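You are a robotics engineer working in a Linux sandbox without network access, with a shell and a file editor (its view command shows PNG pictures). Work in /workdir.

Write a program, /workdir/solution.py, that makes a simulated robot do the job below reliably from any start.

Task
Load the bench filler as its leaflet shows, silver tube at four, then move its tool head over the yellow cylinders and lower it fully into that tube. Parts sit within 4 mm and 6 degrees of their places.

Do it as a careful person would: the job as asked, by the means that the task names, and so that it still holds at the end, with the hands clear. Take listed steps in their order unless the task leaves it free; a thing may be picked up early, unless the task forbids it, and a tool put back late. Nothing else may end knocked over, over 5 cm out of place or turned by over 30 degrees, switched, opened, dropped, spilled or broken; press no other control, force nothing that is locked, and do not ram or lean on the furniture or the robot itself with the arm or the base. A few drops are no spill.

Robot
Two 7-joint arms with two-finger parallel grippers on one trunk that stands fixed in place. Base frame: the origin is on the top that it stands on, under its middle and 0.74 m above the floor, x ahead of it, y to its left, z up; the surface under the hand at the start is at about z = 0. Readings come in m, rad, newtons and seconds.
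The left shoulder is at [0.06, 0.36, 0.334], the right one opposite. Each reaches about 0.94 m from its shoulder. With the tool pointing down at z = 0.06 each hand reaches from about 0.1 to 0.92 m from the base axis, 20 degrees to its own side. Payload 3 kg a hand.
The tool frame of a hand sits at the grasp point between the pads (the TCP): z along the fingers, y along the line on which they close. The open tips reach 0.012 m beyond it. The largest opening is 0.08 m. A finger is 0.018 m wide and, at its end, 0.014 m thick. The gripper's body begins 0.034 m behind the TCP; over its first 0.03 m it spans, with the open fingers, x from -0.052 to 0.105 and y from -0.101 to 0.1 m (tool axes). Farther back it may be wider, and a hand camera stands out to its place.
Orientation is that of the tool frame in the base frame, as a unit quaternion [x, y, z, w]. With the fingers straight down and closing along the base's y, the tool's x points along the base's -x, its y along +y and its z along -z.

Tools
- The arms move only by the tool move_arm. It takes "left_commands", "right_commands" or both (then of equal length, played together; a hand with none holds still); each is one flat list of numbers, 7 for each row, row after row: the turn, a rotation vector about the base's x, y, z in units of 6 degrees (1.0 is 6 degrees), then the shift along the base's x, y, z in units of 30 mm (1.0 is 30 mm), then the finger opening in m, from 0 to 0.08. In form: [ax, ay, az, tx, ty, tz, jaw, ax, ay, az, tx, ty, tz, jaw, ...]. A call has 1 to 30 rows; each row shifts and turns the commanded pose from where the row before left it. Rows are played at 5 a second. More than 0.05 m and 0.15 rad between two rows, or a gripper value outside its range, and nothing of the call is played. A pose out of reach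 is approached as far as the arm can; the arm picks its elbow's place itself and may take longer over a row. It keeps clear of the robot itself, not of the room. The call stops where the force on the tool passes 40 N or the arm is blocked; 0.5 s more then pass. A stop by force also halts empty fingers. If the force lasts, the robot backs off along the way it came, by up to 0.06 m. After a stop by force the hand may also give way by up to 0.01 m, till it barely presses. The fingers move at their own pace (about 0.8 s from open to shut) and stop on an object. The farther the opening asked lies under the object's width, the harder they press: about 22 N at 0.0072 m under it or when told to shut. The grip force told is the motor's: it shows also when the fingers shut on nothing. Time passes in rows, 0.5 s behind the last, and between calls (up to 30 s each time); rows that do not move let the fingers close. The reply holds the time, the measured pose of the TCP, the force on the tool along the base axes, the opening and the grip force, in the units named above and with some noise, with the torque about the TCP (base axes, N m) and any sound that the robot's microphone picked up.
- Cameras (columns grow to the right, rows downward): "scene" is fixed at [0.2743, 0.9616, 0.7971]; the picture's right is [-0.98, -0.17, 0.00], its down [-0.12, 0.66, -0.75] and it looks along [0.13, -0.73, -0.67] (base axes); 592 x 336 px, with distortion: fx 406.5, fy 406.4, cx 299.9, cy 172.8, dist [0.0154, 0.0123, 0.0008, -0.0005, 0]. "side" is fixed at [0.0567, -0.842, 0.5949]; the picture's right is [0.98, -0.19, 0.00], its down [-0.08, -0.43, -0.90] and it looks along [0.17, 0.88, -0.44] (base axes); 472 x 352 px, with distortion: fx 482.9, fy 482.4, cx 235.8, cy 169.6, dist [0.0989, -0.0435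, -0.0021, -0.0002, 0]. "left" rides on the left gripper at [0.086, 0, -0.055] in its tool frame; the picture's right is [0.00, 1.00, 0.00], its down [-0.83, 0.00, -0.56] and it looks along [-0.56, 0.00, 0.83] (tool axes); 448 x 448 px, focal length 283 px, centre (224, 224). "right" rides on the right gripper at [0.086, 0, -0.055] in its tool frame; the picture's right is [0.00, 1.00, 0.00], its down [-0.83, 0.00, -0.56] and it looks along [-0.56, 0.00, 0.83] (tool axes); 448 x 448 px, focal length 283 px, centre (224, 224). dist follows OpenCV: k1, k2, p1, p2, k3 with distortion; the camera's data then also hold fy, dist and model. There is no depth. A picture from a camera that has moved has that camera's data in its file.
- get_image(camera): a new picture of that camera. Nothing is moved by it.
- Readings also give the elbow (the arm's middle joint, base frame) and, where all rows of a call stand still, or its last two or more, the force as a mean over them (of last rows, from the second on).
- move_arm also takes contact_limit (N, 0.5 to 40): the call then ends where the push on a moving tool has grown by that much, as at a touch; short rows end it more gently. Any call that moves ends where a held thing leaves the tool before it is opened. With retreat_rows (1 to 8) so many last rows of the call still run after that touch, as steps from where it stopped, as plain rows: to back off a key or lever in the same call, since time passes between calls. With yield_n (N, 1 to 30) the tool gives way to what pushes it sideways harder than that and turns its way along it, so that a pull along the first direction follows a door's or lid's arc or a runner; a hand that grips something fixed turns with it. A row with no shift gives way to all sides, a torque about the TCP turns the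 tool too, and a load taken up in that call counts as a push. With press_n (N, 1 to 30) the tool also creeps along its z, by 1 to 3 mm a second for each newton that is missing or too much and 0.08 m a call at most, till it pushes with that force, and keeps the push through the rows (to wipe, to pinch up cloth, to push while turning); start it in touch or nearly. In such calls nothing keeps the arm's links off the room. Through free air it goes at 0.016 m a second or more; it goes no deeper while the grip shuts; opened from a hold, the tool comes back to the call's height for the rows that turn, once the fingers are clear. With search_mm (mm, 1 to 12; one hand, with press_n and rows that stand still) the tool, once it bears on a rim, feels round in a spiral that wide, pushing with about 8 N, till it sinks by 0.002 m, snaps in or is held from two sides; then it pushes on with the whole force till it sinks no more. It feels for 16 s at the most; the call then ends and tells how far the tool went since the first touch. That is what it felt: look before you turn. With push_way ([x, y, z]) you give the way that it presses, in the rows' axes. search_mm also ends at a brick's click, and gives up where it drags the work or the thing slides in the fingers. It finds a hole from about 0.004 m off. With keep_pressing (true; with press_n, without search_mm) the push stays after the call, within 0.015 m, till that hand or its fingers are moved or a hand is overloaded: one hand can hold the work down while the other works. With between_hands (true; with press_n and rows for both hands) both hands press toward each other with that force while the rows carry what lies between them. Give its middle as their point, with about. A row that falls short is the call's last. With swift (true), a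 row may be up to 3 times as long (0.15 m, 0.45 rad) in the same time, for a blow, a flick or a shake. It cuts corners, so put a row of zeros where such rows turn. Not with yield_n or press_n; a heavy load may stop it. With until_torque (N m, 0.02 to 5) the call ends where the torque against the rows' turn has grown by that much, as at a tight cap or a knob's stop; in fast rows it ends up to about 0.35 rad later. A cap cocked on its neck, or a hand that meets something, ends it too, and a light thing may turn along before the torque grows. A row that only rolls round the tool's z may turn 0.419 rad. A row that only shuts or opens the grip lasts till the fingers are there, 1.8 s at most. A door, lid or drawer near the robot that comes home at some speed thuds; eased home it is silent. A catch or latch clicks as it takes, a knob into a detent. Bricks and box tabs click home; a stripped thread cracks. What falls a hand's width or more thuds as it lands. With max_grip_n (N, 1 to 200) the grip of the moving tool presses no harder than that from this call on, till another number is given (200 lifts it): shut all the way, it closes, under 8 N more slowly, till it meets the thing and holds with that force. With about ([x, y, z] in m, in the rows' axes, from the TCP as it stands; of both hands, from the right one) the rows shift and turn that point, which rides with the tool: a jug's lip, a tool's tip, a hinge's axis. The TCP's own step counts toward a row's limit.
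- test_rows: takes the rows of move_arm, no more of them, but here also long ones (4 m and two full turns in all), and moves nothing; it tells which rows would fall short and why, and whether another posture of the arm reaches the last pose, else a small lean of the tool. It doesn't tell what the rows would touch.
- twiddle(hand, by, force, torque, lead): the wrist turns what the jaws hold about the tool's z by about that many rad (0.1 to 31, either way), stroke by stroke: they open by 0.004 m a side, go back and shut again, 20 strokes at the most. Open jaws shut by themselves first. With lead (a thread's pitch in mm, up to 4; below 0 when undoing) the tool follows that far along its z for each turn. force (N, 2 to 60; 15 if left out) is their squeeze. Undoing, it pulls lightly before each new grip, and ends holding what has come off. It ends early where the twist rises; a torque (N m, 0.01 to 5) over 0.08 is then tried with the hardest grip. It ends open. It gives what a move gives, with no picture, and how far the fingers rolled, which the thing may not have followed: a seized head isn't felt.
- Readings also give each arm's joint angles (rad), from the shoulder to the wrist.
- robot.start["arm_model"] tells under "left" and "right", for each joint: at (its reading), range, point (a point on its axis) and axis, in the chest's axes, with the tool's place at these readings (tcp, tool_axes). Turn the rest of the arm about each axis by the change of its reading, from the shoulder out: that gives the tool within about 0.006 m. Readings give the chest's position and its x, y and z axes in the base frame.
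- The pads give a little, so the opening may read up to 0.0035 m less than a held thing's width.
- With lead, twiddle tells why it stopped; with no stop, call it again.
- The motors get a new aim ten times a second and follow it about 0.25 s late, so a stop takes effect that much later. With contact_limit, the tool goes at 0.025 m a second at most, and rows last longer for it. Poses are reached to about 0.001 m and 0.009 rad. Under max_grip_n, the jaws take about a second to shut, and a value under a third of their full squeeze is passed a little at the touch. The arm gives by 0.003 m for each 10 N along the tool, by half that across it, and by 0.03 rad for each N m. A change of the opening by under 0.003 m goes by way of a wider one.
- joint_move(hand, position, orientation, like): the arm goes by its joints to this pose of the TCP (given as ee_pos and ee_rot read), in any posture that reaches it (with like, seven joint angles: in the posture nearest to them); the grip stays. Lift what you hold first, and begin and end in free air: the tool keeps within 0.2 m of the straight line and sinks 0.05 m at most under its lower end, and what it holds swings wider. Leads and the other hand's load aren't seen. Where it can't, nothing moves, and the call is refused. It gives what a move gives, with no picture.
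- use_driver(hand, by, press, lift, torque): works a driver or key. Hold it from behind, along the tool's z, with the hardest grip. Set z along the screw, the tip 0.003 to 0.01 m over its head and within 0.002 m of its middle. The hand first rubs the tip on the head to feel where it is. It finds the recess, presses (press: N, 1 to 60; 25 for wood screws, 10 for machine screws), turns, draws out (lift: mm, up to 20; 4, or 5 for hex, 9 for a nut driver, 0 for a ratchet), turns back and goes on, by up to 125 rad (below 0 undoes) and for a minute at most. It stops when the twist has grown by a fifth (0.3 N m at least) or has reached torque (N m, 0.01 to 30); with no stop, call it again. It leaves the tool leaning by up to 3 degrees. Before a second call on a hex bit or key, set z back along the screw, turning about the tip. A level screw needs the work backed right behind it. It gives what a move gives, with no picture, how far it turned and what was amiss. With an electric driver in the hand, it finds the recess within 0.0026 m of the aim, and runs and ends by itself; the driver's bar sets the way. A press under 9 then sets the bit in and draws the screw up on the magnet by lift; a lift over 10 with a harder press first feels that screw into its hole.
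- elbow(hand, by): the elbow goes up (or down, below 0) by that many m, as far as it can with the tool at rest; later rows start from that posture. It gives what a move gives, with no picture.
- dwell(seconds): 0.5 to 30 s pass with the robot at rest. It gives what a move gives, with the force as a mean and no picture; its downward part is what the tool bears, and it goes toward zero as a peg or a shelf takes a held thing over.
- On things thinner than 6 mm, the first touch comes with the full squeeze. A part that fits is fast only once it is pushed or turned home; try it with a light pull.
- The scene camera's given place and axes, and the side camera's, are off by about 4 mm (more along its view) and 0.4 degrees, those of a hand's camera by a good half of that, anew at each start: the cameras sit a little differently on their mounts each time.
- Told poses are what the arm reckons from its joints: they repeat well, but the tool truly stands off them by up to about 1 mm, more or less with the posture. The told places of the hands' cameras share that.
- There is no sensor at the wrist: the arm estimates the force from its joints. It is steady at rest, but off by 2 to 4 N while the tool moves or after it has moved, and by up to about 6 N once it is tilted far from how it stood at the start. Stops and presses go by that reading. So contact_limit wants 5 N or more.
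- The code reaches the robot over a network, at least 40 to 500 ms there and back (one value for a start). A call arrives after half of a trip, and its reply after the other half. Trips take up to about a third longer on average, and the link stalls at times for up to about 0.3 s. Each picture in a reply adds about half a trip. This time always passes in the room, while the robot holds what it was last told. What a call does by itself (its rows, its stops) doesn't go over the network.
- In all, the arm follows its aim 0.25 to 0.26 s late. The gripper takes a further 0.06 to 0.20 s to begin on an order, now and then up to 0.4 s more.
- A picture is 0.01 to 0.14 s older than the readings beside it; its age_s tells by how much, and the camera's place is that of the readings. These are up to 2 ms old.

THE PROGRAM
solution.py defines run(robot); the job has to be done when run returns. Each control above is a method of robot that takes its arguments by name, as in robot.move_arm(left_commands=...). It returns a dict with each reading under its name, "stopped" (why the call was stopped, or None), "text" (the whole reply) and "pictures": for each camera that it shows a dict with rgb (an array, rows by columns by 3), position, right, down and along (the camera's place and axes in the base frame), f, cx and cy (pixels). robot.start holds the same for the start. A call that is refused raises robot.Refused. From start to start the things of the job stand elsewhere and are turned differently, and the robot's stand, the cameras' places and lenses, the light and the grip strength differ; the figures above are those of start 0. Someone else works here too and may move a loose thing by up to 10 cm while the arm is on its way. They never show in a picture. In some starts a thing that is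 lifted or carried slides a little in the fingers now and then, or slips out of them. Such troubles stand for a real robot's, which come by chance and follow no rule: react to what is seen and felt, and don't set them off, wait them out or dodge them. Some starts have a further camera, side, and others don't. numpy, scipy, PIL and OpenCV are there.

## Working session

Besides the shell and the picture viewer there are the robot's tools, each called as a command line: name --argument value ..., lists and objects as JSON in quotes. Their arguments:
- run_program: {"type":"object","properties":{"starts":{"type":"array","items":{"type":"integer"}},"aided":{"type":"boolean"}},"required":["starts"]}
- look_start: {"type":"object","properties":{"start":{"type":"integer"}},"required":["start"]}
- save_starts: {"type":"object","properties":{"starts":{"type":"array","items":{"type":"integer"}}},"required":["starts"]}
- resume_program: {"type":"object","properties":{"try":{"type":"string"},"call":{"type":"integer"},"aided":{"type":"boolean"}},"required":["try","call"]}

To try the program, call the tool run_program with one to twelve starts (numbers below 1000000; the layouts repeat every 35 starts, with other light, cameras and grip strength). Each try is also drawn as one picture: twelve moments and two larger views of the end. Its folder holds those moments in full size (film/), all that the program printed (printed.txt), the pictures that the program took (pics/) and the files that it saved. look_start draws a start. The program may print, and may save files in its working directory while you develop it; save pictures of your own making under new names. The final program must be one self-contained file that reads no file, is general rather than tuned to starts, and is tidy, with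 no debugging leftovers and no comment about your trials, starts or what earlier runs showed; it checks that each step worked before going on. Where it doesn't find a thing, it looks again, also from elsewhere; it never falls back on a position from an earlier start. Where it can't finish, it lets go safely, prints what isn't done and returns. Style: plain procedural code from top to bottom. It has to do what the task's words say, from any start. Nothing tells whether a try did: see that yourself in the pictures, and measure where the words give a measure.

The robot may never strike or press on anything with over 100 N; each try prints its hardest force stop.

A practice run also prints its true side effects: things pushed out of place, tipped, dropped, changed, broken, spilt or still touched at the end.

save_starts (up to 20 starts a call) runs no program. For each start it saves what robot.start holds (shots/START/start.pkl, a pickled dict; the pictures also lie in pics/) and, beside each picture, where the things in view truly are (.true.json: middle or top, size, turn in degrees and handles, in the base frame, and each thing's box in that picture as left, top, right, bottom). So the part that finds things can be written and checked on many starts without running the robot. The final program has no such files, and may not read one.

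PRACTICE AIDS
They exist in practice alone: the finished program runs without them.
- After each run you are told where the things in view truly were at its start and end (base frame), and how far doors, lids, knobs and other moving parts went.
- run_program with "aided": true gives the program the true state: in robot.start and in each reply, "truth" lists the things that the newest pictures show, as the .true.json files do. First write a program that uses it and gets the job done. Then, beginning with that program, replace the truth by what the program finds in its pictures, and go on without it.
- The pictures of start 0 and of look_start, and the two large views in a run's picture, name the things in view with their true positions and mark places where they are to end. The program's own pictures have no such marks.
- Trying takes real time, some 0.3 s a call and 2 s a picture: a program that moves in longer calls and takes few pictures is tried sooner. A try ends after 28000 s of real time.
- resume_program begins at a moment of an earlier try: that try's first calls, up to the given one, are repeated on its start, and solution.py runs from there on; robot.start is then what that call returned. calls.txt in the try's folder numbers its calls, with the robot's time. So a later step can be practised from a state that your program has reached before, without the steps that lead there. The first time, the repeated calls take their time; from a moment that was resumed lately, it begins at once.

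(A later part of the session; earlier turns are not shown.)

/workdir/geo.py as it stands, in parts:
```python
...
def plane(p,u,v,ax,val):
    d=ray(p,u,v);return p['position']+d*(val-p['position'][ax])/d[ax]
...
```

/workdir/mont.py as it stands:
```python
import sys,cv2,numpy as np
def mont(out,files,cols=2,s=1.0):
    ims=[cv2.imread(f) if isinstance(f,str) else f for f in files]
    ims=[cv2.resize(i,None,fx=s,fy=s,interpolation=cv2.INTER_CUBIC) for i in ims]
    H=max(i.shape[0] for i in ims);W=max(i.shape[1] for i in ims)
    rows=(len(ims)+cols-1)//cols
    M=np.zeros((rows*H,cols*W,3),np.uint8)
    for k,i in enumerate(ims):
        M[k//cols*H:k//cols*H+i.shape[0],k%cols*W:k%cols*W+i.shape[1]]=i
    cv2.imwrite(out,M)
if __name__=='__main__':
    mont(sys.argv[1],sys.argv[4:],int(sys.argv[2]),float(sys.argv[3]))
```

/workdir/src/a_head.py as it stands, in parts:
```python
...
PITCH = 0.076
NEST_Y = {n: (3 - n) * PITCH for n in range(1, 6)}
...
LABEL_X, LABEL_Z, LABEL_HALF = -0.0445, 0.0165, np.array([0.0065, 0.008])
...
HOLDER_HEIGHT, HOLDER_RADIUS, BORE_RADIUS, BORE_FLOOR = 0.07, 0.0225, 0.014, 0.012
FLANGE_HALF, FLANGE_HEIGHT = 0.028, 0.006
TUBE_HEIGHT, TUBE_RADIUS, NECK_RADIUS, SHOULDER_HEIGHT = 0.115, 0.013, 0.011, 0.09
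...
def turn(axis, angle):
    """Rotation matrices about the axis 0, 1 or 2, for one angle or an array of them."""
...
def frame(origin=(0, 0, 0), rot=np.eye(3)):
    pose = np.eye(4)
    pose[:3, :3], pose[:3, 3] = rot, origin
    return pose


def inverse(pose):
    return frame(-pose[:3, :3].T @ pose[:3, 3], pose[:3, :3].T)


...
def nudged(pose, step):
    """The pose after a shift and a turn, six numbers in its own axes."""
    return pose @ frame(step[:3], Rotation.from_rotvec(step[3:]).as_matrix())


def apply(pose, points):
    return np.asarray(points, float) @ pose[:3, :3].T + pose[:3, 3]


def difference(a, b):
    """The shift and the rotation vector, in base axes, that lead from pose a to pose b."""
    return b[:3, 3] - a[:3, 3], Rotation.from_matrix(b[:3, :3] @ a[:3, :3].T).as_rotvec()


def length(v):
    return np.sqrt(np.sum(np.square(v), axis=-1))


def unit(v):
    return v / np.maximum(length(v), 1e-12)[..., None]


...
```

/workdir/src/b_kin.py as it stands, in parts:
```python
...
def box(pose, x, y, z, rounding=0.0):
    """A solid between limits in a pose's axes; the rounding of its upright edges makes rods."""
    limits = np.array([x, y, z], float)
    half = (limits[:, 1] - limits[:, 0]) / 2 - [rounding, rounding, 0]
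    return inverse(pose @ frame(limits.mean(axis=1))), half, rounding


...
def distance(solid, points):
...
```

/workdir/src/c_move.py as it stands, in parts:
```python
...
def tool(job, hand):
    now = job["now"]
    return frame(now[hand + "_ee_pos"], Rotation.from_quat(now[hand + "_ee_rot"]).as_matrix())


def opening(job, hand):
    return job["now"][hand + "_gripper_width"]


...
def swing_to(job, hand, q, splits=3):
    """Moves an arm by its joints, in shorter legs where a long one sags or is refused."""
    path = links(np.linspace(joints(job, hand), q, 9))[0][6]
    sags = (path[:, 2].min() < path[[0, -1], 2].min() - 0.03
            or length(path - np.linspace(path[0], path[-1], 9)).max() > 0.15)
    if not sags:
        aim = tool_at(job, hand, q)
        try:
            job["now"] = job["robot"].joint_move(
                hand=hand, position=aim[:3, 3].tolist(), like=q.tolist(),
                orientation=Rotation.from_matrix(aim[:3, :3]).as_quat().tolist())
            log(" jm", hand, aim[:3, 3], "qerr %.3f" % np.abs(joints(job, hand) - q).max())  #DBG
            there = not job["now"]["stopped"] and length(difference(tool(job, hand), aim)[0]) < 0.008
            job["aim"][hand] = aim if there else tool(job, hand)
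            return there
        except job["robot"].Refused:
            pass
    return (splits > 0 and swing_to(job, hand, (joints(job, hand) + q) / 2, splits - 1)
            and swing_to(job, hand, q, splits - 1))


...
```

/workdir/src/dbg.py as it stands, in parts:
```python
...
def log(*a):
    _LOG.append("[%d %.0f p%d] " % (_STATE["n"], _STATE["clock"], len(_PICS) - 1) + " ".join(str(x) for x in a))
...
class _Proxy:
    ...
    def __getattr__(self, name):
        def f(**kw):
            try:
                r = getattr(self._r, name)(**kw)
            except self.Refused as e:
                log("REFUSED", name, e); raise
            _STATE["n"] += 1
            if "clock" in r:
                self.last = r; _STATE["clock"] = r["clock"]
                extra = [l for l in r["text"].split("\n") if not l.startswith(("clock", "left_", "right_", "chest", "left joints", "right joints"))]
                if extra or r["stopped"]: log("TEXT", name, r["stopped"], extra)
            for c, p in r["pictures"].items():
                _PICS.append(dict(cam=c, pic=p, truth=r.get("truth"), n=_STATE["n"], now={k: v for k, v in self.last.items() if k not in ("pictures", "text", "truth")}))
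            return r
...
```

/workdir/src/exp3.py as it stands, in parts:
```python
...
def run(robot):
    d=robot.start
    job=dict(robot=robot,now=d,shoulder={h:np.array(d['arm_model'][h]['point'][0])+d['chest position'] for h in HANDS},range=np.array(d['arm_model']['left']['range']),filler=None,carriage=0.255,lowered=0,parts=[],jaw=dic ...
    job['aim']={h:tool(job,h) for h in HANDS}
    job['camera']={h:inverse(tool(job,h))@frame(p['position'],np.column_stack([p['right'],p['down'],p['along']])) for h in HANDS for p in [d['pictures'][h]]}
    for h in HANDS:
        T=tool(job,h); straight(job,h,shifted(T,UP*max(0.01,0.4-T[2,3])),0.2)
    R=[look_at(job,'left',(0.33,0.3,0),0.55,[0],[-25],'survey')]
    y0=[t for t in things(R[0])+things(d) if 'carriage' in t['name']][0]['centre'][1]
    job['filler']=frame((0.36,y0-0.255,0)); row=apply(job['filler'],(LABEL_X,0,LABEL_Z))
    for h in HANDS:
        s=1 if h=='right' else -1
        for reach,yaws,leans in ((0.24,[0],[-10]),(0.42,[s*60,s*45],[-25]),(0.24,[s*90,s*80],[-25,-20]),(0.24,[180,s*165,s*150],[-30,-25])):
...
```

```bash
cd /workdir; for s in 9 11 12; do echo S$s; grep -m1 -B3 -A3 "no route\|REFUSED" runs/013_start$s/log.txt | cut -c1-220; done; grep -h "TEXT" runs/013_start*/log.txt | grep -v "changed by as much" | cut -c1-250; grep -B6 -A4 "40 N\|passed" runs/013_start9/log.txt | cut -c1-200; grep -c REFUSED runs/013*/log.txt; tail -qn1 runs/013*/log.txt
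```

```text
S9
[97 118 p30]  jm right [ 0.352  -0.2402  0.3825] qerr 0.006
[98 121 p30]  jm right [ 0.3457 -0.6008  0.5905] qerr 0.005
[100 124 p30]  jm left [0.5872 0.1858 0.3727] qerr 0.098
[100 124 p30] REFUSED joint_move it found no way there; nothing moved
[101 127 p30]  jm left [ 0.4606 -0.0812  0.2398] qerr 0.005
[101 127 p30] REFUSED joint_move it found no way there; nothing moved
[102 128 p30]  jm left [ 0.3363 -0.1752  0.171 ] qerr 0.021
S11
[63 98 p20]  jm right [ 0.4536 -0.1653  0.3829] qerr 0.020
[64 101 p20]  jm right [ 0.3458 -0.6007  0.5907] qerr 0.018
[66 105 p20]  jm left [0.514  0.1708 0.3575] qerr 0.031
[66 105 p20] REFUSED joint_move it found no way there; nothing moved
[67 108 p20]  jm left [ 0.3507 -0.0459  0.2282] qerr 0.045
[67 108 p20] REFUSED joint_move it found no way there; nothing moved
[68 110 p20]  jm left [ 0.2227 -0.1018  0.1646] qerr 0.006
S12
[94 113 p30] truth ['small yellow cylinder', [0.36, 0.07, 0.051], -1.0, 0, [0.016, 0.086]]
[94 113 p30] pick plan h4 left cost 0.79 lean 0 yaw -150 [ 1.07  0.72  0.27  1.79 -0.29  0.66 -1.12]
[96 117 p30]  jm left [ 0.3249 -0.0148  0.1408] qerr 0.040
[96 117 p30] REFUSED joint_move it found no way there; nothing moved
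[97 118 p30]  jm left [ 0.2924 -0.1503  0.1251] qerr 0.026
[97 118 p30] REFUSED joint_move it found no way there; nothing moved
[98 119 p30]  jm left [ 0.2604 -0.213   0.1143] qerr 0.006
[223 316 p65] TEXT move_arm None ['heard: click, click, click, click']
[213 346 p61] TEXT move_arm None ['heard: click, click, click, click']
[210 278 p61] TEXT move_arm None ['heard: click, click, click, click']
[216 303 p66] TEXT move_arm None ['heard: click, click, click, click']
[37 56 p12] TEXT joint_move stopped (right hand): the held thing left the tool; the commanded pose is now the measured one ['stopped (right hand): the held thing left the tool; the commanded pose is now the measured one']
[74 110 p23] TEXT joint_move stopped (right hand): the held thing left the tool; the commanded pose is now the measured one ['stopped (right hand): the held thing left the tool; the commanded pose is now the measured one']
[194 284 p60] TEXT move_arm None ['heard: thud']
[221 326 p68] TEXT move_arm None ['heard: click, click, click, click']
[215 292 p66] TEXT move_arm None ['heard: click, click, click, click']
[217 299 p66] TEXT move_arm None ['heard: click, click, click, click']
[154 246 p48] TEXT move_arm None ['heard: thud, thud']
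[216 354 p66] TEXT move_arm None ['heard: click, click, click, click']
[1 1 p-1] TEXT move_arm None ['head pan, tilt: [0.145, 1.155]']
[2 2 p-1] TEXT move_arm None ['head pan, tilt: [0.145, 1.155]']
[3 4 p-1] TEXT joint_move None ['head pan, tilt: [0.145, 1.155]']
[4 6 p-1] TEXT joint_move None ['head pan, tilt: [0.145, 1.155]']
[6 8 p0] TEXT joint_move None ['head pan, tilt: [0.145, 1.155]']
[8 10 p1] TEXT joint_move None ['head pan, tilt: [0.145, 1.155]']
[10 13 p2] TEXT joint_move None ['head pan, tilt: [0.145, 1.155]']
[12 14 p3] TEXT joint_move None ['head pan, tilt: [0.145, 1.155]']
[13 18 p3] TEXT joint_move None ['head pan, tilt: [0.145, 1.155]']
[15 20 p4] TEXT joint_move None ['head pan, tilt: [0.145, 1.155]']
[16 23 p4] TEXT joint_move None ['head pan, tilt: [0.145, 1.155]']
[17 25 p4] TEXT joint_move None ['head pan, tilt: [0.145, 1.155]']
[18 28 p4] TEXT joint_move None ['head pan, tilt: [0.145, 1.155]']
[20 31 p5] TEXT joint_move None ['head pan, tilt: [0.145, 1.155]']
[22 32 p6] TEXT joint_move None ['head pan, tilt: [0.145, 1.155]']
[24 35 p7] TEXT joint_move None ['head pan, tilt: [0.145, 1.155]']
[26 37 p8] TEXT joint_move None ['head pan, tilt: [0.145, 1.155]']
[28 40 p9] TEXT joint_move None ['head pan, tilt: [0.145, 1.155]']
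[30 42 p10] TEXT move_arm None ['head pan, tilt: [0.145, 1.155]']
[31 45 p10] TEXT joint_move None ['head pan, tilt: [0.145, 1.155]']
[33 46 p11] TEXT move_arm None ['head pan, tilt: [0.145, 1.155]']
[34 48 p11] TEXT move_arm None ['head pan, tilt: [0.145, 1.155]']
[36 50 p12] TEXT move_arm None ['head pan, tilt: [0.145, 1.155]']
[37 52 p12] TEXT joint_move None ['head pan, tilt: [0.145, 1.155]']
[38 54 p12] TEXT joint_move None ['head pan, tilt: [0.145, 1.155]']
[42 58 p14] TEXT move_arm None ['head pan, tilt: [0.145, 1.155]']
[43 59 p14] TEXT move_arm None ['head pan, tilt: [0.145, 1.155]']
[45 62 p15] TEXT move_arm None ['head pan, tilt: [0.145, 1.155]']
[46 64 p15] TEXT joint_move None ['head pan, tilt: [0.145, 1.155]']
[47 67 p15] TEXT joint_move None ['head pan, tilt: [0.145, 1.155]']
[49 68 p16] TEXT move_arm None ['head pan, tilt: [0.145, 1.155]']
[50 70 p16] TEXT move_arm None ['head pan, tilt: [0.145, 1.155]']
[52 72 p17] TEXT move_arm None ['head pan, tilt: [0.145, 1.155]']
[53 74 p17] TEXT joint_move None ['head pan, tilt: [0.145, 1.155]']
[54 76 p17] TEXT joint_move None ['head pan, tilt: [0.145, 1.155]']
[58 79 p19] TEXT move_arm None ['head pan, tilt: [0.145, 1.155]']
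[59 80 p19] TEXT move_arm None ['head pan, tilt: [0.145, 1.155]']
[61 83 p20] TEXT move_arm None ['head pan, tilt: [0.145, 1.155]']
[62 85 p20] TEXT joint_move None ['head pan, tilt: [0.145, 1.155]']
[63 87 p20] TEXT joint_move None ['head pan, tilt: [0.145, 1.155]']
[65 89 p21] TEXT move_arm None ['head pan, tilt: [0.145, 1.155]']
[66 90 p21] TEXT move_arm None ['head pan, tilt: [0.145, 1.155]']
[68 92 p22] TEXT move_arm None ['head pan, tilt: [0.145, 1.155]']
[69 94 p22] TEXT joint_move None ['head pan, tilt: [0.145, 1.155]']
[70 96 p22] TEXT joint_move None ['head pan, tilt: [0.145, 1.155]']
[72 97 p23] TEXT move_arm None ['head pan, tilt: [0.145, 1.155]']
[75 100 p24] TEXT move_arm None ['head pan, tilt: [0.145, 1.155]']
[76 102 p24] TEXT move_arm None ['head pan, tilt: [0.145, 1.155]']
[78 104 p25] TEXT move_arm None ['head pan, tilt: [0.145, 1.155]']
[79 107 p25] TEXT joint_move None ['head pan, tilt: [0.145, 1.155]']
[80 110 p25] TEXT joint_move None ['head pan, tilt: [0.145, 1.155]']
[82 111 p26] TEXT move_arm None ['head pan, tilt: [0.145, 1.155]']
[83 113 p26] TEXT move_arm None ['head pan, tilt: [0.145, 1.155]']
[85 114 p27] TEXT move_arm None ['head pan, tilt: [0.145, 1.155]']
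[86 118 p27] TEXT joint_move None ['head pan, tilt: [0.145, 1.155]']
[87 120 p27] TEXT joint_move None ['head pan, tilt: [0.145, 1.155]']
[89 121 p28] TEXT move_arm None ['head pan, tilt: [0.145, 1.155]']
[92 123 p29] TEXT move_arm None ['head pan, tilt: [0.145, 1.155]']
[93 125 p29] TEXT move_arm None ['head pan, tilt: [0.145, 1.155]']
[95 128 p30] TEXT joint_move None ['head pan, tilt: [0.145, 1.155]']
[96 130 p30] TEXT joint_move None ['head pan, tilt: [0.145, 1.155]']
[97 132 p30] TEXT move_arm None ['head pan, tilt: [0.145, 1.155]']
[98 135 p30] TEXT joint_move None ['head pan, tilt: [0.145, 1.155]']
[99 138 p30] TEXT joint_move None ['head pan, tilt: [0.145, 1.155]']
[101 140 p31] TEXT move_arm None ['head pan, tilt: [0.145, 1.155]']
[102 142 p31] TEXT move_arm None ['head pan, tilt: [0.145, 1.155]']
[104 144 p32] TEXT move_arm None ['head pan, tilt: [0.145, 1.155]']
[105 146 p32] TEXT joint_move None ['head pan, tilt: [0.145, 1.155]']
[106 147 p32] TEXT joint_move None ['head pan, tilt: [0.145, 1.155]']
[110 151 p34] TEXT move_arm None ['head pan, tilt: [0.145, 1.155]']
[111 152 p34] TEXT move_arm None ['head pan, tilt: [0.145, 1.155]']
[113 155 p35] TEXT joint_move None ['head pan, tilt: [0.145, 1.155]']
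[115 157 p36] TEXT joint_move None ['head pan, tilt: [0.145, 1.155]']
[116 158 p36] TEXT joint_move None ['head pan, tilt: [0.145, 1.155]']
[118 161 p37] TEXT joint_move None ['head pan, tilt: [0.145, 1.155]']
[120 163 p38] TEXT move_arm None ['head pan, tilt: [0.145, 1.155]']
[121 166 p38] TEXT joint_move None ['head pan, tilt: [0.145, 1.155]']
[123 167 p39] TEXT move_arm None ['head pan, tilt: [0.145, 1.155]']
[124 169 p39] TEXT move_arm None ['head pan, tilt: [0.145, 1.155]']
[126 170 p40] TEXT move_arm None ['head pan, tilt: [0.145, 1.155]']
[127 172 p40] TEXT joint_move None ['head pan, tilt: [0.145, 1.155]']
[128 174 p40] TEXT joint_move None ['head pan, tilt: [0.145, 1.155]']
[129 175 p40] TEXT joint_move None ['head pan, tilt: [0.145, 1.155]']
[130 177 p40] TEXT joint_move None ['head pan, tilt: [0.145, 1.155]']
[134 183 p42] TEXT move_arm None ['head pan, tilt: [0.145, 1.155]']
[135 184 p42] TEXT move_arm None ['head pan, tilt: [0.145, 1.155]']
[137 186 p43] TEXT move_arm None ['head pan, tilt: [0.145, 1.155]']
[138 188 p43] TEXT joint_move None ['head pan, tilt: [0.145, 1.155]']
[139 190 p43] TEXT joint_move None ['head pan, tilt: [0.145, 1.155]']
[140 192 p43] TEXT joint_move None ['head pan, tilt: [0.145, 1.155]']
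[142 193 p44] TEXT move_arm None ['head pan, tilt: [0.145, 1.155]']
[143 195 p44] TEXT move_arm None ['head pan, tilt: [0.145, 1.155]']
[145 196 p45] TEXT move_arm None ['head pan, tilt: [0.145, 1.155]']
[146 198 p45] TEXT joint_move None ['head pan, tilt: [0.145, 1.155]']
[147 200 p45] TEXT joint_move None ['head pan, tilt: [0.145, 1.155]']
[148 202 p45] TEXT joint_move None ['head pan, tilt: [0.145, 1.155]']
[152 207 p47] TEXT move_arm None ['head pan, tilt: [0.145, 1.155]']
[153 209 p47] TEXT move_arm None ['head pan, tilt: [0.145, 1.155]']
[155 211 p48] TEXT move_arm None ['head pan, tilt: [0.145, 1.155]']
[156 213 p48] TEXT joint_move None ['head pan, tilt: [0.145, 1.155]']
[157 215 p48] TEXT joint_move None ['head pan, tilt: [0.145, 1.155]']
[158 217 p48] TEXT joint_move None ['head pan, tilt: [0.145, 1.155]']
[160 219 p49] TEXT move_arm None ['head pan, tilt: [0.145, 1.155]']
[161 220 p49] TEXT move_arm None ['head pan, tilt: [0.145, 1.155]']
[163 222 p50] TEXT move_arm None ['head pan, tilt: [0.145, 1.155]']
[164 225 p50] TEXT joint_move None ['head pan, tilt: [0.145, 1.155]']
[165 226 p50] TEXT joint_move None ['head pan, tilt: [0.145, 1.155]']
[169 232 p52] TEXT move_arm None ['head pan, tilt: [0.145, 1.155]']
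[170 233 p52] TEXT move_arm None ['head pan, tilt: [0.145, 1.155]']
[172 235 p53] TEXT move_arm None ['head pan, tilt: [0.145, 1.155]']
[173 239 p53] TEXT joint_move None ['head pan, tilt: [0.145, 1.155]']
[174 241 p53] TEXT joint_move None ['head pan, tilt: [0.145, 1.155]']
[175 243 p53] TEXT joint_move None ['head pan, tilt: [0.145, 1.155]']
[177 245 p54] TEXT move_arm None ['head pan, tilt: [0.145, 1.155]']
[178 246 p54] TEXT move_arm None ['head pan, tilt: [0.145, 1.155]']
[180 248 p55] TEXT move_arm None ['head pan, tilt: [0.145, 1.155]']
[181 250 p55] TEXT joint_move None ['head pan, tilt: [0.145, 1.155]']
[182 251 p55] TEXT joint_move None ['head pan, tilt: [0.145, 1.155]']
[183 253 p55] TEXT joint_move None ['head pan, tilt: [0.145, 1.155]']
[184 255 p55] TEXT joint_move None ['head pan, tilt: [0.145, 1.155]']
[188 260 p57] TEXT move_arm None ['head pan, tilt: [0.145, 1.155]']
[189 262 p57] TEXT move_arm None ['head pan, tilt: [0.145, 1.155]']
[191 264 p58] TEXT move_arm None ['head pan, tilt: [0.145, 1.155]']
[192 267 p58] TEXT joint_move None ['head pan, tilt: [0.145, 1.155]']
[193 268 p58] TEXT joint_move None ['head pan, tilt: [0.145, 1.155]']
[194 270 p58] TEXT joint_move None ['head pan, tilt: [0.145, 1.155]']
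[196 271 p59] TEXT move_arm None ['head pan, tilt: [0.145, 1.155]']
[197 273 p59] TEXT move_arm None ['head pan, tilt: [0.145, 1.155]']
[199 275 p60] TEXT move_arm None ['head pan, tilt: [0.145, 1.155]']
[200 277 p60] TEXT joint_move None ['head pan, tilt: [0.145, 1.155]']
[201 279 p60] TEXT joint_move None ['head pan, tilt: [0.145, 1.155]']
[202 280 p60] TEXT joint_move None ['head pan, tilt: [0.145, 1.155]']
[203 283 p60] TEXT joint_move None ['head pan, tilt: [0.145, 1.155]']
[207 289 p62] TEXT move_arm None ['head pan, tilt: [0.145, 1.155]']
[208 290 p62] TEXT move_arm None ['head pan, tilt: [0.145, 1.155]']
[210 293 p63] TEXT joint_move None ['head pan, tilt: [0.145, 1.155]']
[212 295 p64] TEXT joint_move None ['head pan, tilt: [0.145, 1.155]']
[214 296 p65] TEXT move_arm None ['head pan, tilt: [0.145, 1.155]']
[215 299 p65] TEXT joint_move None ['head pan, tilt: [0.145, 1.155]']
[217 301 p66] TEXT move_arm None ['head pan, tilt: [0.145, 1.155]']
[218 303 p66] TEXT move_arm None ['head pan, tilt: [0.145, 1.155]']
[219 308 p66] TEXT move_arm None ['head pan, tilt: [0.145, 1.155]', 'heard: click, click, click, click']
[220 309 p66] TEXT move_arm None ['head pan, tilt: [0.145, 1.155]']
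[221 310 p66] TEXT move_arm None ['head pan, tilt: [0.145, 1.155]']
[223 312 p67] TEXT move_arm None ['head pan, tilt: [0.145, 1.155]']
[224 313 p67] TEXT joint_move None ['head pan, tilt: [0.145, 1.155]']
[226 316 p68] TEXT joint_move None ['head pan, tilt: [0.145, 1.155]']
[227 318 p68] TEXT move_arm None ['head pan, tilt: [0.145, 1.155]']
[228 321 p68] TEXT joint_move None ['head pan, tilt: [0.145, 1.155]']
[229 323 p68] TEXT joint_move None ['head pan, tilt: [0.145, 1.155]']
[232 328 p69] TEXT move_arm None ['head pan, tilt: [0.145, 1.155]']
[233 330 p69] TEXT move_arm None ['head pan, tilt: [0.145, 1.155]']
[234 333 p69] TEXT joint_move None ['head pan, tilt: [0.145, 1.155]']
[236 335 p70] TEXT joint_move None ['head pan, tilt: [0.145, 1.155]']
[237 337 p70] TEXT joint_move None ['head pan, tilt: [0.145, 1.155]']
[218 282 p61] TEXT move_arm None ['heard: click, click, click, click']
[230 301 p64] TEXT move_arm stopped in row 16 (right hand): the force on the tool passed its limit at 40 N (the readings are from after the stop); the commanded pose is now the measured one ['heard: click', 'stops so far: 1, the hardest at 40 N', 'st
[231 303 p64] TEXT move_arm None ['stops so far: 1, the hardest at 40 N']
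[232 304 p64] TEXT move_arm None ['stops so far: 1, the hardest at 40 N']
[233 308 p64] TEXT joint_move None ['stops so far: 1, the hardest at 40 N']
[235 310 p65] TEXT joint_move None ['stops so far: 1, the hardest at 40 N']
[236 312 p65] TEXT joint_move None ['stops so far: 1, the hardest at 40 N']
[223 288 p62] look head 0 0 0.045099428090419634
[224 288 p63] left 0.28459802047349714 210 0
[224 288 p63] right 0.19976251259119365 165 1
[225 291 p63]  jm left [0.3457 0.6006 0.5905] qerr 0.018
[227 296 p63]  jm right [ 0.2308 -0.0599  0.3744] qerr 0.004
[228 298 p63]  jm right [0.2993 0.1205 0.2627] qerr 0.071
[230 301 p64] TEXT move_arm stopped in row 16 (right hand): the force on the tool passed its limit at 40 N (the readings are from after the stop); the commanded pose is now the measured one ['heard: c
[230 301 p64] pressed 0.039088309018513095 [-1.2 -1.   1.8]
[231 303 p64] TEXT move_arm None ['stops so far: 1, the hardest at 40 N']
[232 304 p64] TEXT move_arm None ['stops so far: 1, the hardest at 40 N']
[233 308 p64] TEXT joint_move None ['stops so far: 1, the hardest at 40 N']
[233 308 p64]  jm right [0.3131 0.1026 0.3247] qerr 0.035
[233 308 p64] look head 20 0 0.06029780237931481
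[235 310 p65] TEXT joint_move None ['stops so far: 1, the hardest at 40 N']
[235 310 p65]  jm right [ 0.5257 -0.2662  0.4632] qerr 0.021
[236 312 p65] TEXT joint_move None ['stops so far: 1, the hardest at 40 N']
[236 312 p65]  jm right [ 0.3457 -0.6008  0.5905] qerr 0.003
[236 312 p65] cpu 19
runs/013_start10/log.txt:8
runs/013_start11/log.txt:15
runs/013_start12/log.txt:16
runs/013_start2/log.txt:0
runs/013_start4/log.txt:9
runs/013_start5/log.txt:0
runs/013_start6/log.txt:1
runs/013_start7/log.txt:0
runs/013_start8/log.txt:0
runs/013_start9/log.txt:15
[243 351 p69] cpu 18
[231 380 p65] cpu 19
[226 303 p65] cpu 18
[234 336 p70] cpu 17
[239 359 p72] cpu 18
[233 323 p70] cpu 17
[234 328 p70] cpu 16
[234 391 p70] cpu 16
[237 337 p70] cpu 16
[236 312 p65] cpu 19
```

```bash
cd /workdir && sed -i 's/"chest", "left joints"/"chest", "head pan", "stops so far", "left joints"/' src/dbg.py && cat > data.py <<'EOF'
import pickle,glob,numpy as np,cv2
from mont import mont
RUNS={int(d.split('start')[1]):d for d in sorted(glob.glob('runs/01[23]_start*'))}
def load(s):
    P=pickle.load(open((RUNS[s] if isinstance(s,int) else s)+'/P.pkl','rb'))
    for i,p in enumerate(P): p['tag']=p.get('notes',[{}])[0].get('tag',''); p['i']=i
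    return P
def up(p): return np.ascontiguousarray(p['pic']['rgb'][::-1,::-1,::-1])
def things(p): return p['truth']['things'] if isinstance(p['truth'],dict) else p['truth']
EOF
python -c "
from data import *
ims=[]
for s in sorted(RUNS):
    P=[p for p in load(s) if p['tag']=='over tube']
    ims+=[up(P[1])[20:330,120:330],up(P[3])[20:330,120:330]]
mont('v/a.png',ims,8,0.95)
"
```

```text
(no output)
```

View /workdir/v/a.png

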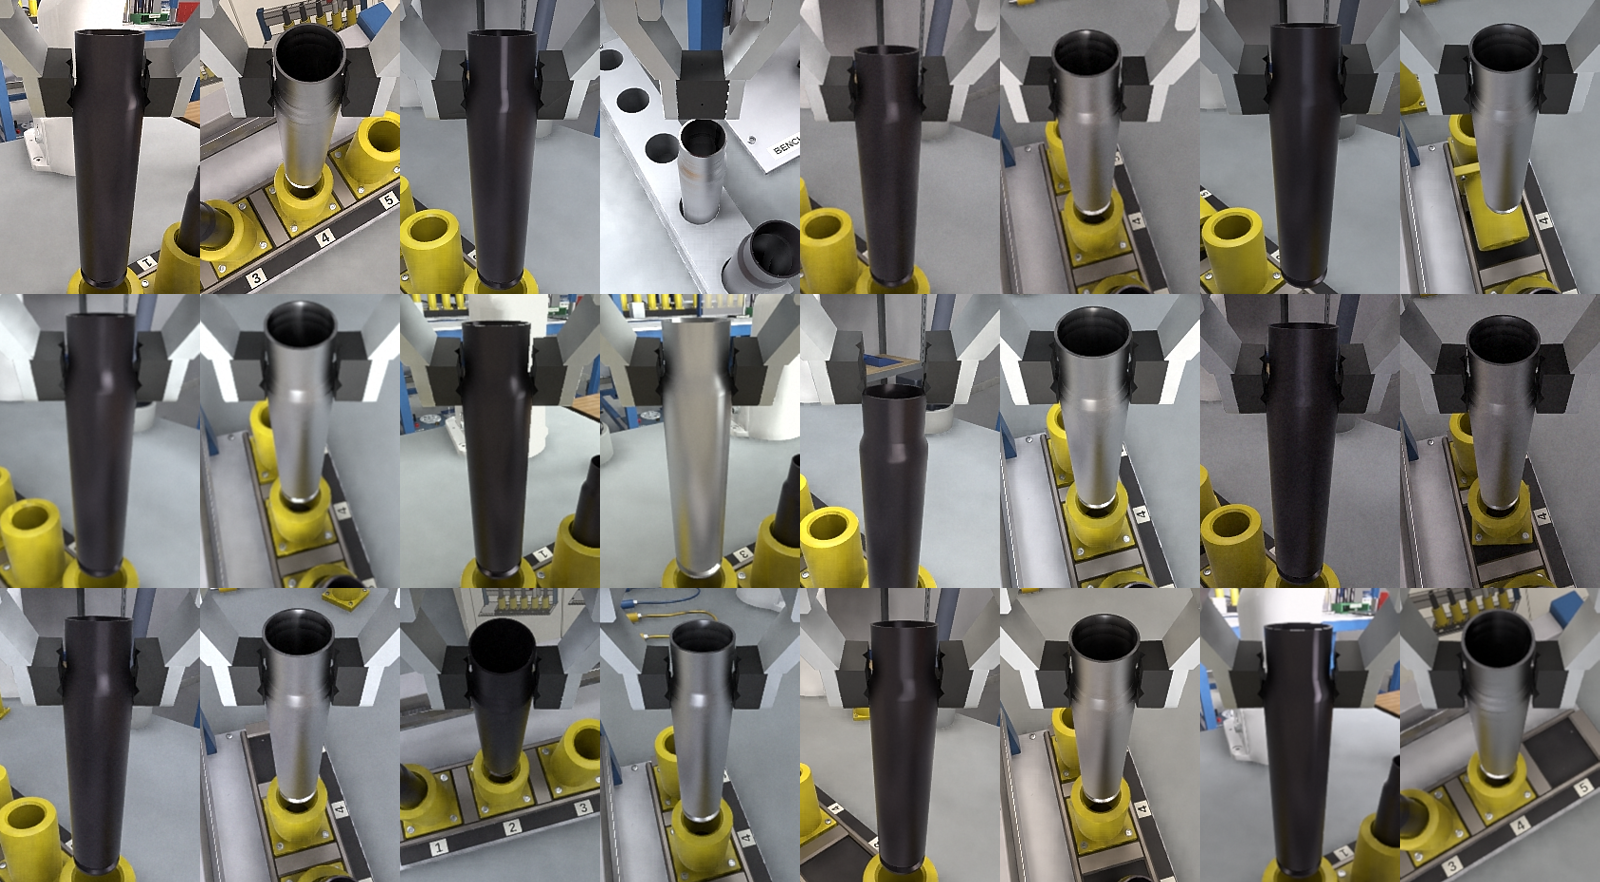

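```bash
cd /workdir && cat > src/e_see.py <<'EOF'
# ---------------------------------------------------------------- pictures

def camera_pose(picture):
    return frame(picture["position"],
                 np.column_stack([picture["right"], picture["down"], picture["along"]]))


def finger_solids(pose, jaw):
    return [box(pose, (-x, x), sorted((s * (jaw / 2 + y0), s * (jaw / 2 + y1))), z)
            for s in (-1, 1) for x, y0, y1, z in ((0.0095, -0.001, 0.015, (-0.009, 0.013)),
                                                  (0.0105, 0.002, 0.021, (-0.02, -0.005)),
                                                  (0.011, 0.008, 0.028, (-0.045, -0.014)))]


def shoot(job, hand):
    """A picture from a hand's camera, with the channels in which edges are sought."""
    picture = job["robot"].get_image(camera=hand)["pictures"][hand]
    rgb = cv2.GaussianBlur(np.asarray(picture["rgb"], np.float32), (0, 0), 0.7)
    red, green, blue = np.moveaxis(rgb, 2, 0)
    light = np.sqrt(rgb.mean(axis=2) / 128)
    return {"pose": camera_pose(picture) @ job["mount"][hand], "f": picture["f"],
            "centre": np.array([picture["cx"], picture["cy"]]) - 0.5,
            "fingers": finger_solids(tool(job, hand), opening(job, hand)),
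            "light": light, "dark": -light, "colour": np.sqrt(rgb / 128),
            "yellow": (np.minimum(red, green) - blue) / ((red + green) / 2 + 20),
            "red": (red - np.maximum(green, blue)) / (red + 20)}


def project(view, points):
    local = apply(inverse(view["pose"]), points)
    return view["centre"] + view["f"] * local[..., :2] / np.maximum(local[..., 2:], 0.01)


def on_level(view, pixels, height):
    """Where the lines of sight through pixels meet a level plane."""
    flat = (np.asarray(pixels, float) - view["centre"]) / view["f"]
    rays = flat @ view["pose"][:3, :2].T + view["pose"][:3, 2]
    eye = view["pose"][:3, 3]
    return eye + rays * (height - eye[2]) / np.minimum(rays[..., 2:], -1e-3)


def in_picture(view, pixels, border=2):
    size = np.array(view["light"].shape[::-1])
    return np.all((pixels >= border) & (pixels <= size - 1 - border), axis=-1)


def sample(image, pixels):
    if image.ndim == 3:
        return np.stack([sample(image[..., k], pixels) for k in range(image.shape[2])], axis=-1)
    return ndimage.map_coordinates(image, [pixels[..., 1], pixels[..., 0]], order=1, mode="nearest")


def hidden(eye, points, solids):
    """Which of the points lie in or behind one of the solids."""
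    covered = np.zeros(len(points), bool)
    for solid in solids:
        to_solid, half, rounding = solid
        start = apply(to_solid, eye)
        size = half + [rounding, rounding, 0]
        t = (np.array([[-size], [size]]) - start) / (apply(to_solid, points) - start + 1e-12)
        first = np.maximum(t.min(axis=0).max(axis=1), 0)
        last = np.minimum(t.max(axis=0).min(axis=1), 1)
        hit = first < last
        if hit.any():
            shares = np.linspace(first[hit], last[hit], 9)[..., None]
            covered[hit] |= distance(solid, eye + shares * (points[hit] - eye)).min(axis=0) < 0
    return covered


def visible(view, points, solids):
    return (in_picture(view, project(view, points))
            & ~hidden(view["pose"][:3, 3], points, solids + view["fingers"]))


# ---------------------------------------------------------------- fitting shapes to edges

def block(x, y, z):
    return np.array(list(itertools.product(x, y, z)), float)


def lathe(*rings):
    """The corners of a round piece, given as (radius, height) pairs."""
    angles = np.linspace(0, 2 * np.pi, 40, endpoint=False)
    return np.array([(r * np.cos(a), r * np.sin(a), z) for r, z in rings for a in angles])


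def both(half, middle=0.0):
    return middle - half, middle + half


# A shape lists channels, each with the convex pieces that together stand out in it.
SHAPES = {
    "labels": {"light": [block(both(LABEL_HALF[0], LABEL_X), both(LABEL_HALF[1], y), [LABEL_Z])
                         for y in NEST_Y.values()]},
    "holder": {"yellow": [block(both(FLANGE_HALF), both(FLANGE_HALF), (0, FLANGE_HEIGHT)),
                          lathe((HOLDER_RADIUS, FLANGE_HEIGHT), (HOLDER_RADIUS, 0.067),
                                (HOLDER_RADIUS - 0.003, HOLDER_HEIGHT))]},
    "tube": {"colour": [lathe((TUBE_RADIUS, 0), (TUBE_RADIUS, SHOULDER_HEIGHT)),
                        lathe((NECK_RADIUS, SHOULDER_HEIGHT), (NECK_RADIUS, TUBE_HEIGHT))],
             "dark": [lathe((NECK_RADIUS - 0.001, TUBE_HEIGHT))]},
}


def outline(view, pose, pieces, solids):
    """Points on the visible outline of the pieces, and its outward normals in the picture."""
    eye = apply(inverse(pose), view["pose"][:3, 3])
    points, normals, hulls = [np.zeros((0, 3))], [np.zeros((0, 2))], []
    for corners in pieces:
        if np.ptp(corners[:, 2]) == 0 and unit(eye - corners[0])[2] < 0.25:
            continue
        pixels = project(view, apply(pose, corners))
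        order = cv2.convexHull(pixels.astype(np.float32), returnPoints=False)[:, 0]
        order = np.append(order, order[0])
        sides = np.diff(pixels[order], axis=0)
        outward = unit(sides)[:, ::-1] * [1, -1]
        way = np.append(0, np.cumsum(length(sides)))
        count = int(np.clip(way[-1] / 2, 8, 300))
        at = np.interp((np.arange(count) + 0.5) * way[-1] / count, way, np.arange(len(way)))
        side = np.minimum(at.astype(int), len(sides) - 1)
        first, second = corners[order[side]], corners[order[side + 1]]
        points.append(first + (at - side)[:, None] * (second - first))
        normals.append(outward[side])
        hulls.append((outward, np.sum(outward * pixels[order[:-1]], axis=1)))
    points, normals = np.vstack(points), np.vstack(normals)
    keep = visible(view, apply(pose, points), solids)
    beyond = project(view, apply(pose, points)) + normals
    for outward, limits in hulls:
        keep &= np.any(beyond @ outward.T > limits, axis=1)
    return points[keep], normals[keep]


def edges(image, pixels, normals, reach):
    """How far along each normal the image falls most (in colour: changes most), and how much."""
    steps = np.arange(-reach - 0.5, reach + 0.6, 0.5)
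    spots = pixels[:, None] + steps[:, None] * normals[:, None]
    fall = sum(sample(image, spots - normals[:, None] + aside)
               - sample(image, spots + normals[:, None] + aside)
               for s in (-0.8, 0.8) for aside in [normals[:, None, ::-1] * [s, -s]]) / 2
    if image.ndim == 3:
        fall = length(fall)
    before, here, after = fall[:, :-2], fall[:, 1:-1], fall[:, 2:]
    peaks = np.where((here > before) & (here >= after), np.maximum(here, 0), 0)
    best = (np.arange(len(pixels)),
            np.argmax(np.sqrt(peaks) / (1 + (steps[1:-1] / reach) ** 2), axis=1))
    bend = np.minimum(before + after - 2 * here, -1e-6)
    return steps[1:-1][best[1]] + np.clip((before - after) / bend / 4, -0.3, 0.3)[best], peaks[best]


def adjust(views, shape, place, spread, solids, reaches):
    """The numbers x with which place(x, view) lays the shape on the pictures' edges.

    The spread tells how far each number may be from zero. Also returns the share of the
    outline that lies on an edge, and the length of that share in pixels.
    """
    spread = np.append(spread, 0.3)
    x = np.zeros(len(spread))
    for reach in reaches:
        slopes, misses, trust = [], [], []
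        for view, (channel, pieces) in itertools.product(views, shape.items()):
            poses = [place(x[:-1] + step, view) for step in 1e-5 * np.eye(len(x), len(x) - 1, -1)]
            points, normals = outline(view, poses[0], pieces, solids)
            pixels, *moved = [project(view, apply(pose, points)) for pose in poses]
            offset, contrast = edges(view[channel], pixels, normals, reach)
            slopes.append(np.column_stack([*np.sum((moved - pixels) * normals, axis=2) / 1e-5,
                                           np.ones(len(points))]))
            misses.append(offset - x[-1])
            trust.append(np.clip((contrast - 0.03) / 0.07, 0, 1))
        slopes, misses, trust = np.vstack(slopes), np.concatenate(misses), np.concatenate(trust)
        step = np.zeros(len(x))
        for scale in np.geomspace(reach, reach / 4, 5):
            weighted = slopes.T * trust / (1 + ((misses - slopes @ step) / scale) ** 2) ** 2
            step = np.linalg.solve(weighted @ slopes + np.diag(2 / spread ** 2),
                                   weighted @ misses - 2 * x / spread ** 2)
        x += step
    matched = np.sum(np.sqrt(trust) * (np.abs(misses - slopes @ step) < 1.2))
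    adjust.info = dict(bias=x[-1], res=misses - slopes @ step, trust=trust)  #DBG
    return x[:-1], matched / max(len(trust), 1), 2 * matched


def fit(view, shape, pose, spread, solids, reaches=(9, 6, 4, 3, 3)):
    """The pose near a guess that the picture shows, with the share and length of matched edges."""
    x, share, extent = adjust([view], SHAPES[shape], lambda x, _: nudged(pose, x), spread,
                              solids, reaches)
    return nudged(pose, x), share, extent


def peaks_of(image, size, count):
    """The pixels of the highest local maxima."""
    rows, columns = np.nonzero(image == ndimage.maximum_filter(image, size))
    order = np.argsort(-image[rows, columns])[:count]
    return np.column_stack([columns, rows])[order]


def spot_filler(view):
    """The filler's pose, from five white labels in a row beside five dark nests, or None."""
    light = cv2.GaussianBlur(view["light"], (0, 0), 1.5)
    spots = on_level(view, peaks_of(light - cv2.GaussianBlur(light, (0, 0), 5), 9, 250), LABEL_Z)
    white = [(LABEL_X, y, LABEL_Z) for y in NEST_Y.values()]
    black = [(x, y + dy, LABEL_Z) for y in NEST_Y.values()
             for x, dy in ((0, 0), (LABEL_X, -0.022), (LABEL_X, 0.022))]
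    best, found = 1.1, None
    for a, b in spots[np.argwhere(np.abs(length(spots[:, None] - spots) - 4 * PITCH) < 0.012)]:
        heading = np.arctan2(b[0] - a[0], a[1] - b[1])
        pose = frame((a + b) / 2, turn(2, heading)) @ frame((-LABEL_X, 0, -LABEL_Z))
        contrast = (sample(light, project(view, apply(pose, white))).min()
                    / sample(light, project(view, apply(pose, black))).max())
        if contrast > best:
            best, found = contrast, pose
    log("filler contrast", best)  #DBG
    return found


def fit_mount(filler, views):
    """How a camera truly sits on its hand, and the filler's pose, from views of the labels."""
    def place(x, view):
        return view["pose"] @ inverse(nudged(view["pose"], x[:6])) @ nudged(filler, x[6:])

    spread = np.repeat([0.003, 0.005, 0.01, 0.0005, 1e-4, 0.03], [3, 3, 2, 1, 2, 1])
    x, share, _ = adjust(views, SHAPES["labels"], place, spread, [], (9, 9, 6, 4, 3, 3))
    log("mount", (1000 * x[:3]).round(1), np.degrees(x[3:6]).round(2), "share %.2f" % share)  #DBG
    return nudged(np.eye(4), x[:6]), nudged(filler, x[6:]), share


EOF
cat > dev.py <<'EOF'
import sys,types,time,numpy as np,cv2
from data import *
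np.set_printoptions(precision=4,suppress=True,linewidth=200)
def build(names=('a_head','b_kin','c_move','d_plan','e_see')):
    m=types.ModuleType('S'); m.log=lambda *a:(print(*a) if m.VERBOSE else None); m.VERBOSE=False; m.note=lambda **k:None
    for n in names: exec(compile(open(f'src/{n}.py').read(),f'src/{n}.py','exec'),m.__dict__)
    return m
S=build()
class R:
    def __init__(s,p): s.p=p
    def get_image(s,camera): return {'pictures':{camera:s.p['pic']}}
def mkjob():
    return dict(mount={h:np.eye(4) for h in S.HANDS},shoulder={'left':np.array([.06,.36,.334]),'right':np.array([.06,-.36,.334])},carriage=0.255,lowered=0,parts=[],filler=None)
def view(job,p):
    job['robot']=R(p); job['now']=p['now']; return S.shoot(job,p['cam'])
def draw(p,v,items,scale=1,crop=None):
    I=cv2.resize(np.ascontiguousarray(p['pic']['rgb'][...,::-1]),None,fx=scale,fy=scale,interpolation=cv2.INTER_CUBIC); c=None
    for shape,pose,solids,col in items:
        for ch,pieces in S.SHAPES[shape].items():
            pts,n=S.outline(v,pose,pieces,solids); px=(S.project(v,S.apply(pose,pts))+0.5)*scale-0.5
            if c is None: c=(S.project(v,S.apply(pose,np.vstack(pieces)))+0.5)*scale; c=(c.min(0)+c.max(0))/2
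            for u in px: cv2.circle(I,tuple(np.round(u).astype(int)),0,col,-1)
    if crop: I=cv2.getRectSubPix(I,crop,tuple(np.round(c)+0.5))
    return np.ascontiguousarray(I[::-1,::-1])
def calib(P,job=None):
    job=job or mkjob(); F=S.spot_filler(view(job,P[0])); job['fillers']={}
    for h in S.HANDS:
        m,f,share=S.fit_mount(F,[view(job,p) for p in P if p['tag']=='cal' and p['cam']==h])
        job['mount'][h]=m; job['fillers'][h]=job['filler']=f
    return job
EOF
cat > t3.py <<'EOF'
from dev import *
for s in sorted(RUNS):
    P=load(s); job=mkjob(); S.VERBOSE=False
    y0=[t for t in things(P[0]) if 'carriage' in t['name']][0]['centre'][1]
    F=S.spot_filler(view(job,P[0])); T=np.array([.36,y0-.255,0])
    print(s,'spot',(1000*(F[:3,3]-T)).round(1),end=' | ')
    for h in S.HANDS:
        V=[view(job,p) for p in P if p['tag']=='cal' and p['cam']==h]
        m,f,share=S.fit_mount(F,V); i=S.adjust.info
        print(len(V),(1000*(f[:3,3]-T)).round(1),'%.2f'%np.degrees(f[1,0]),'m',(1000*m[:3,3]).round(1),np.degrees(S.difference(np.eye(4),m)[1]).round(2),'sh %.2f b %.2f res %.2f'%(share,i['bias'],np.median(np.abs(i['res']))),end=' | ')
    print()
EOF
python t3.py
```

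```text
0 spot [ 2.6 -6.7  0. ] | 4 [ 2.7 -3.5  0. ] 0.21 m [-3.9  0.5  1.8] [-0.49  0.68 -0.15] sh 0.67 b 0.32 res 0.51 | 4 [-0.5  0.9 -0.1] 0.09 m [0.2 1.9 2.4] [-0.    0.05 -0.01] sh 1.00 b 0.29 res 0.20 | 
1 spot [ 0.2 -4.1 -0. ] | 4 [ 1.1 -0.6 -0.1] 0.07 m [1.5 1.4 1.2] [-0.   -0.25  0.01] sh 1.00 b 0.21 res 0.15 | 4 [ 0.2 -0.2 -0.3] 0.01 m [ 1.6  2.1 -0.3] [ 0.1   0.14 -0.01] sh 1.00 b 0.42 res 0.26 | 
2 spot [ 1.3  6.  -0. ] | 4 [ 1.4  0.3 -0.4] 0.13 m [-4.   0.6 -3.5] [-0.06 -0.04  0.08] sh 1.00 b 0.43 res 0.20 | 4 [ 0.7  0.6 -0.5] -0.01 m [-1.1  3.  -0.2] [ 0.07  0.06 -0.16] sh 1.00 b 0.42 res 0.24 | 
4 spot [ 0. -4. -0.] | 4 [-0.2  0.2 -0. ] 0.28 m [2.  0.2 2. ] [-0.11  0.12  0.08] sh 1.00 b 0.27 res 0.18 | 4 [ 0.  -0.9 -0.1] -0.11 m [1.6 0.5 1.8] [ 0.01  0.24 -0.01] sh 1.00 b 0.27 res 0.20 | 
5 spot [ 5.7 -1.1 -0. ] | 4 [ 0.3  1.5 -0.3] -0.31 m [ 0.  -2.8  1.3] [0.28 0.19 0.07] sh 1.00 b 0.61 res 0.25 | 4 [-0.1  1.2  0.1] 0.16 m [-1.1  0.5  7.6] [ 0.24  0.19 -0.13] sh 1.00 b 0.42 res 0.21 | 
6 spot [ 3.2 -4.4 -0. ] | 4 [ 0.2 -0.  -0.1] 0.16 m [-0.6 -1.5  0.3] [0.01 0.02 0.07] sh 1.00 b 0.42 res 0.20 | 4 [ 0.7  0.4 -0.1] 0.29 m [-0.5  1.1  2.7] [ 0.13 -0.31 -0.02] sh 1.00 b 0.36 res 0.19 | 
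7 spot [ 2.6 -2.8 -0. ] | 4 [ 0.7 -0.1 -0. ] -0.05 m [-1.9  0.2  5.4] [0.07 0.09 0.06] sh 1.00 b 0.30 res 0.16 | 4 [ 0.9  0.9 -0.4] -0.06 m [ 1.   0.7 -3.7] [ 0.1  -0.05 -0.08] sh 1.00 b 0.19 res 0.18 | 
8 spot [ 1.  -7.1 -0. ] | 4 [ 0.9 -0.3 -0.2] -0.13 m [0.8 1.1 1.8] [0.04 0.16 0.04] sh 1.00 b 0.24 res 0.20 | 4 [ 0.7  0.3 -0.3] 0.07 m [0.3 0.7 1.7] [ 0.23  0.04 -0.  ] sh 1.00 b 0.38 res 0.26 | 
9 spot [-3.6 -4.1 -0. ] | 4 [ 0.7 -1.2 -0. ] -0.13 m [-0.1  0.5  0.9] [-0.28 -0.17  0.02] sh 1.00 b 0.38 res 0.17 | 4 [ 0.4  1.3 -0.4] 0.37 m [-1.4 -0.2 -0.6] [ 0.16  0.18 -0.21] sh 0.86 b 0.62 res 0.26 | 
10 spot [ 3.1 -4.1 -0. ] | 4 [-0.6 -0.8 -0.3] 0.08 m [ 1.4  0.7 -6.8] [ 0.31 -0.07  0.09] sh 1.00 b 0.37 res 0.20 | 3 [ 4.8 -2.2 -0.1] 1.39 m [-2.9 -0.1 -5.8] [-0.4   0.02  0.06] sh 0.54 b 0.29 res 0.52 | 
11 spot [-0.4 -6.7 -0. ] | 4 [-0.7  0.4 -0.3] 0.07 m [ 1.3  1.2 -1.3] [0.08 0.22 0.01] sh 1.00 b 0.28 res 0.18 | 4 [ 0.9 -1.1  0.1] -0.20 m [-1.6 -1.   2.3] [-0.01 -0.11 -0.09] sh 1.00 b 0.29 res 0.19 | 
12 spot [ 0.7 -0.4 -0. ] | 4 [ 0.1  0.3 -0.1] 0.06 m [-0.1  1.9 -0.5] [0.21 0.03 0.04] sh 1.00 b 0.50 res 0.27 | 4 [-0.9 -1.  -0.2] -0.20 m [0.8 0.9 4. ] [-0.04  0.19  0.01] sh 1.00 b 0.32 res 0.21 | 
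```

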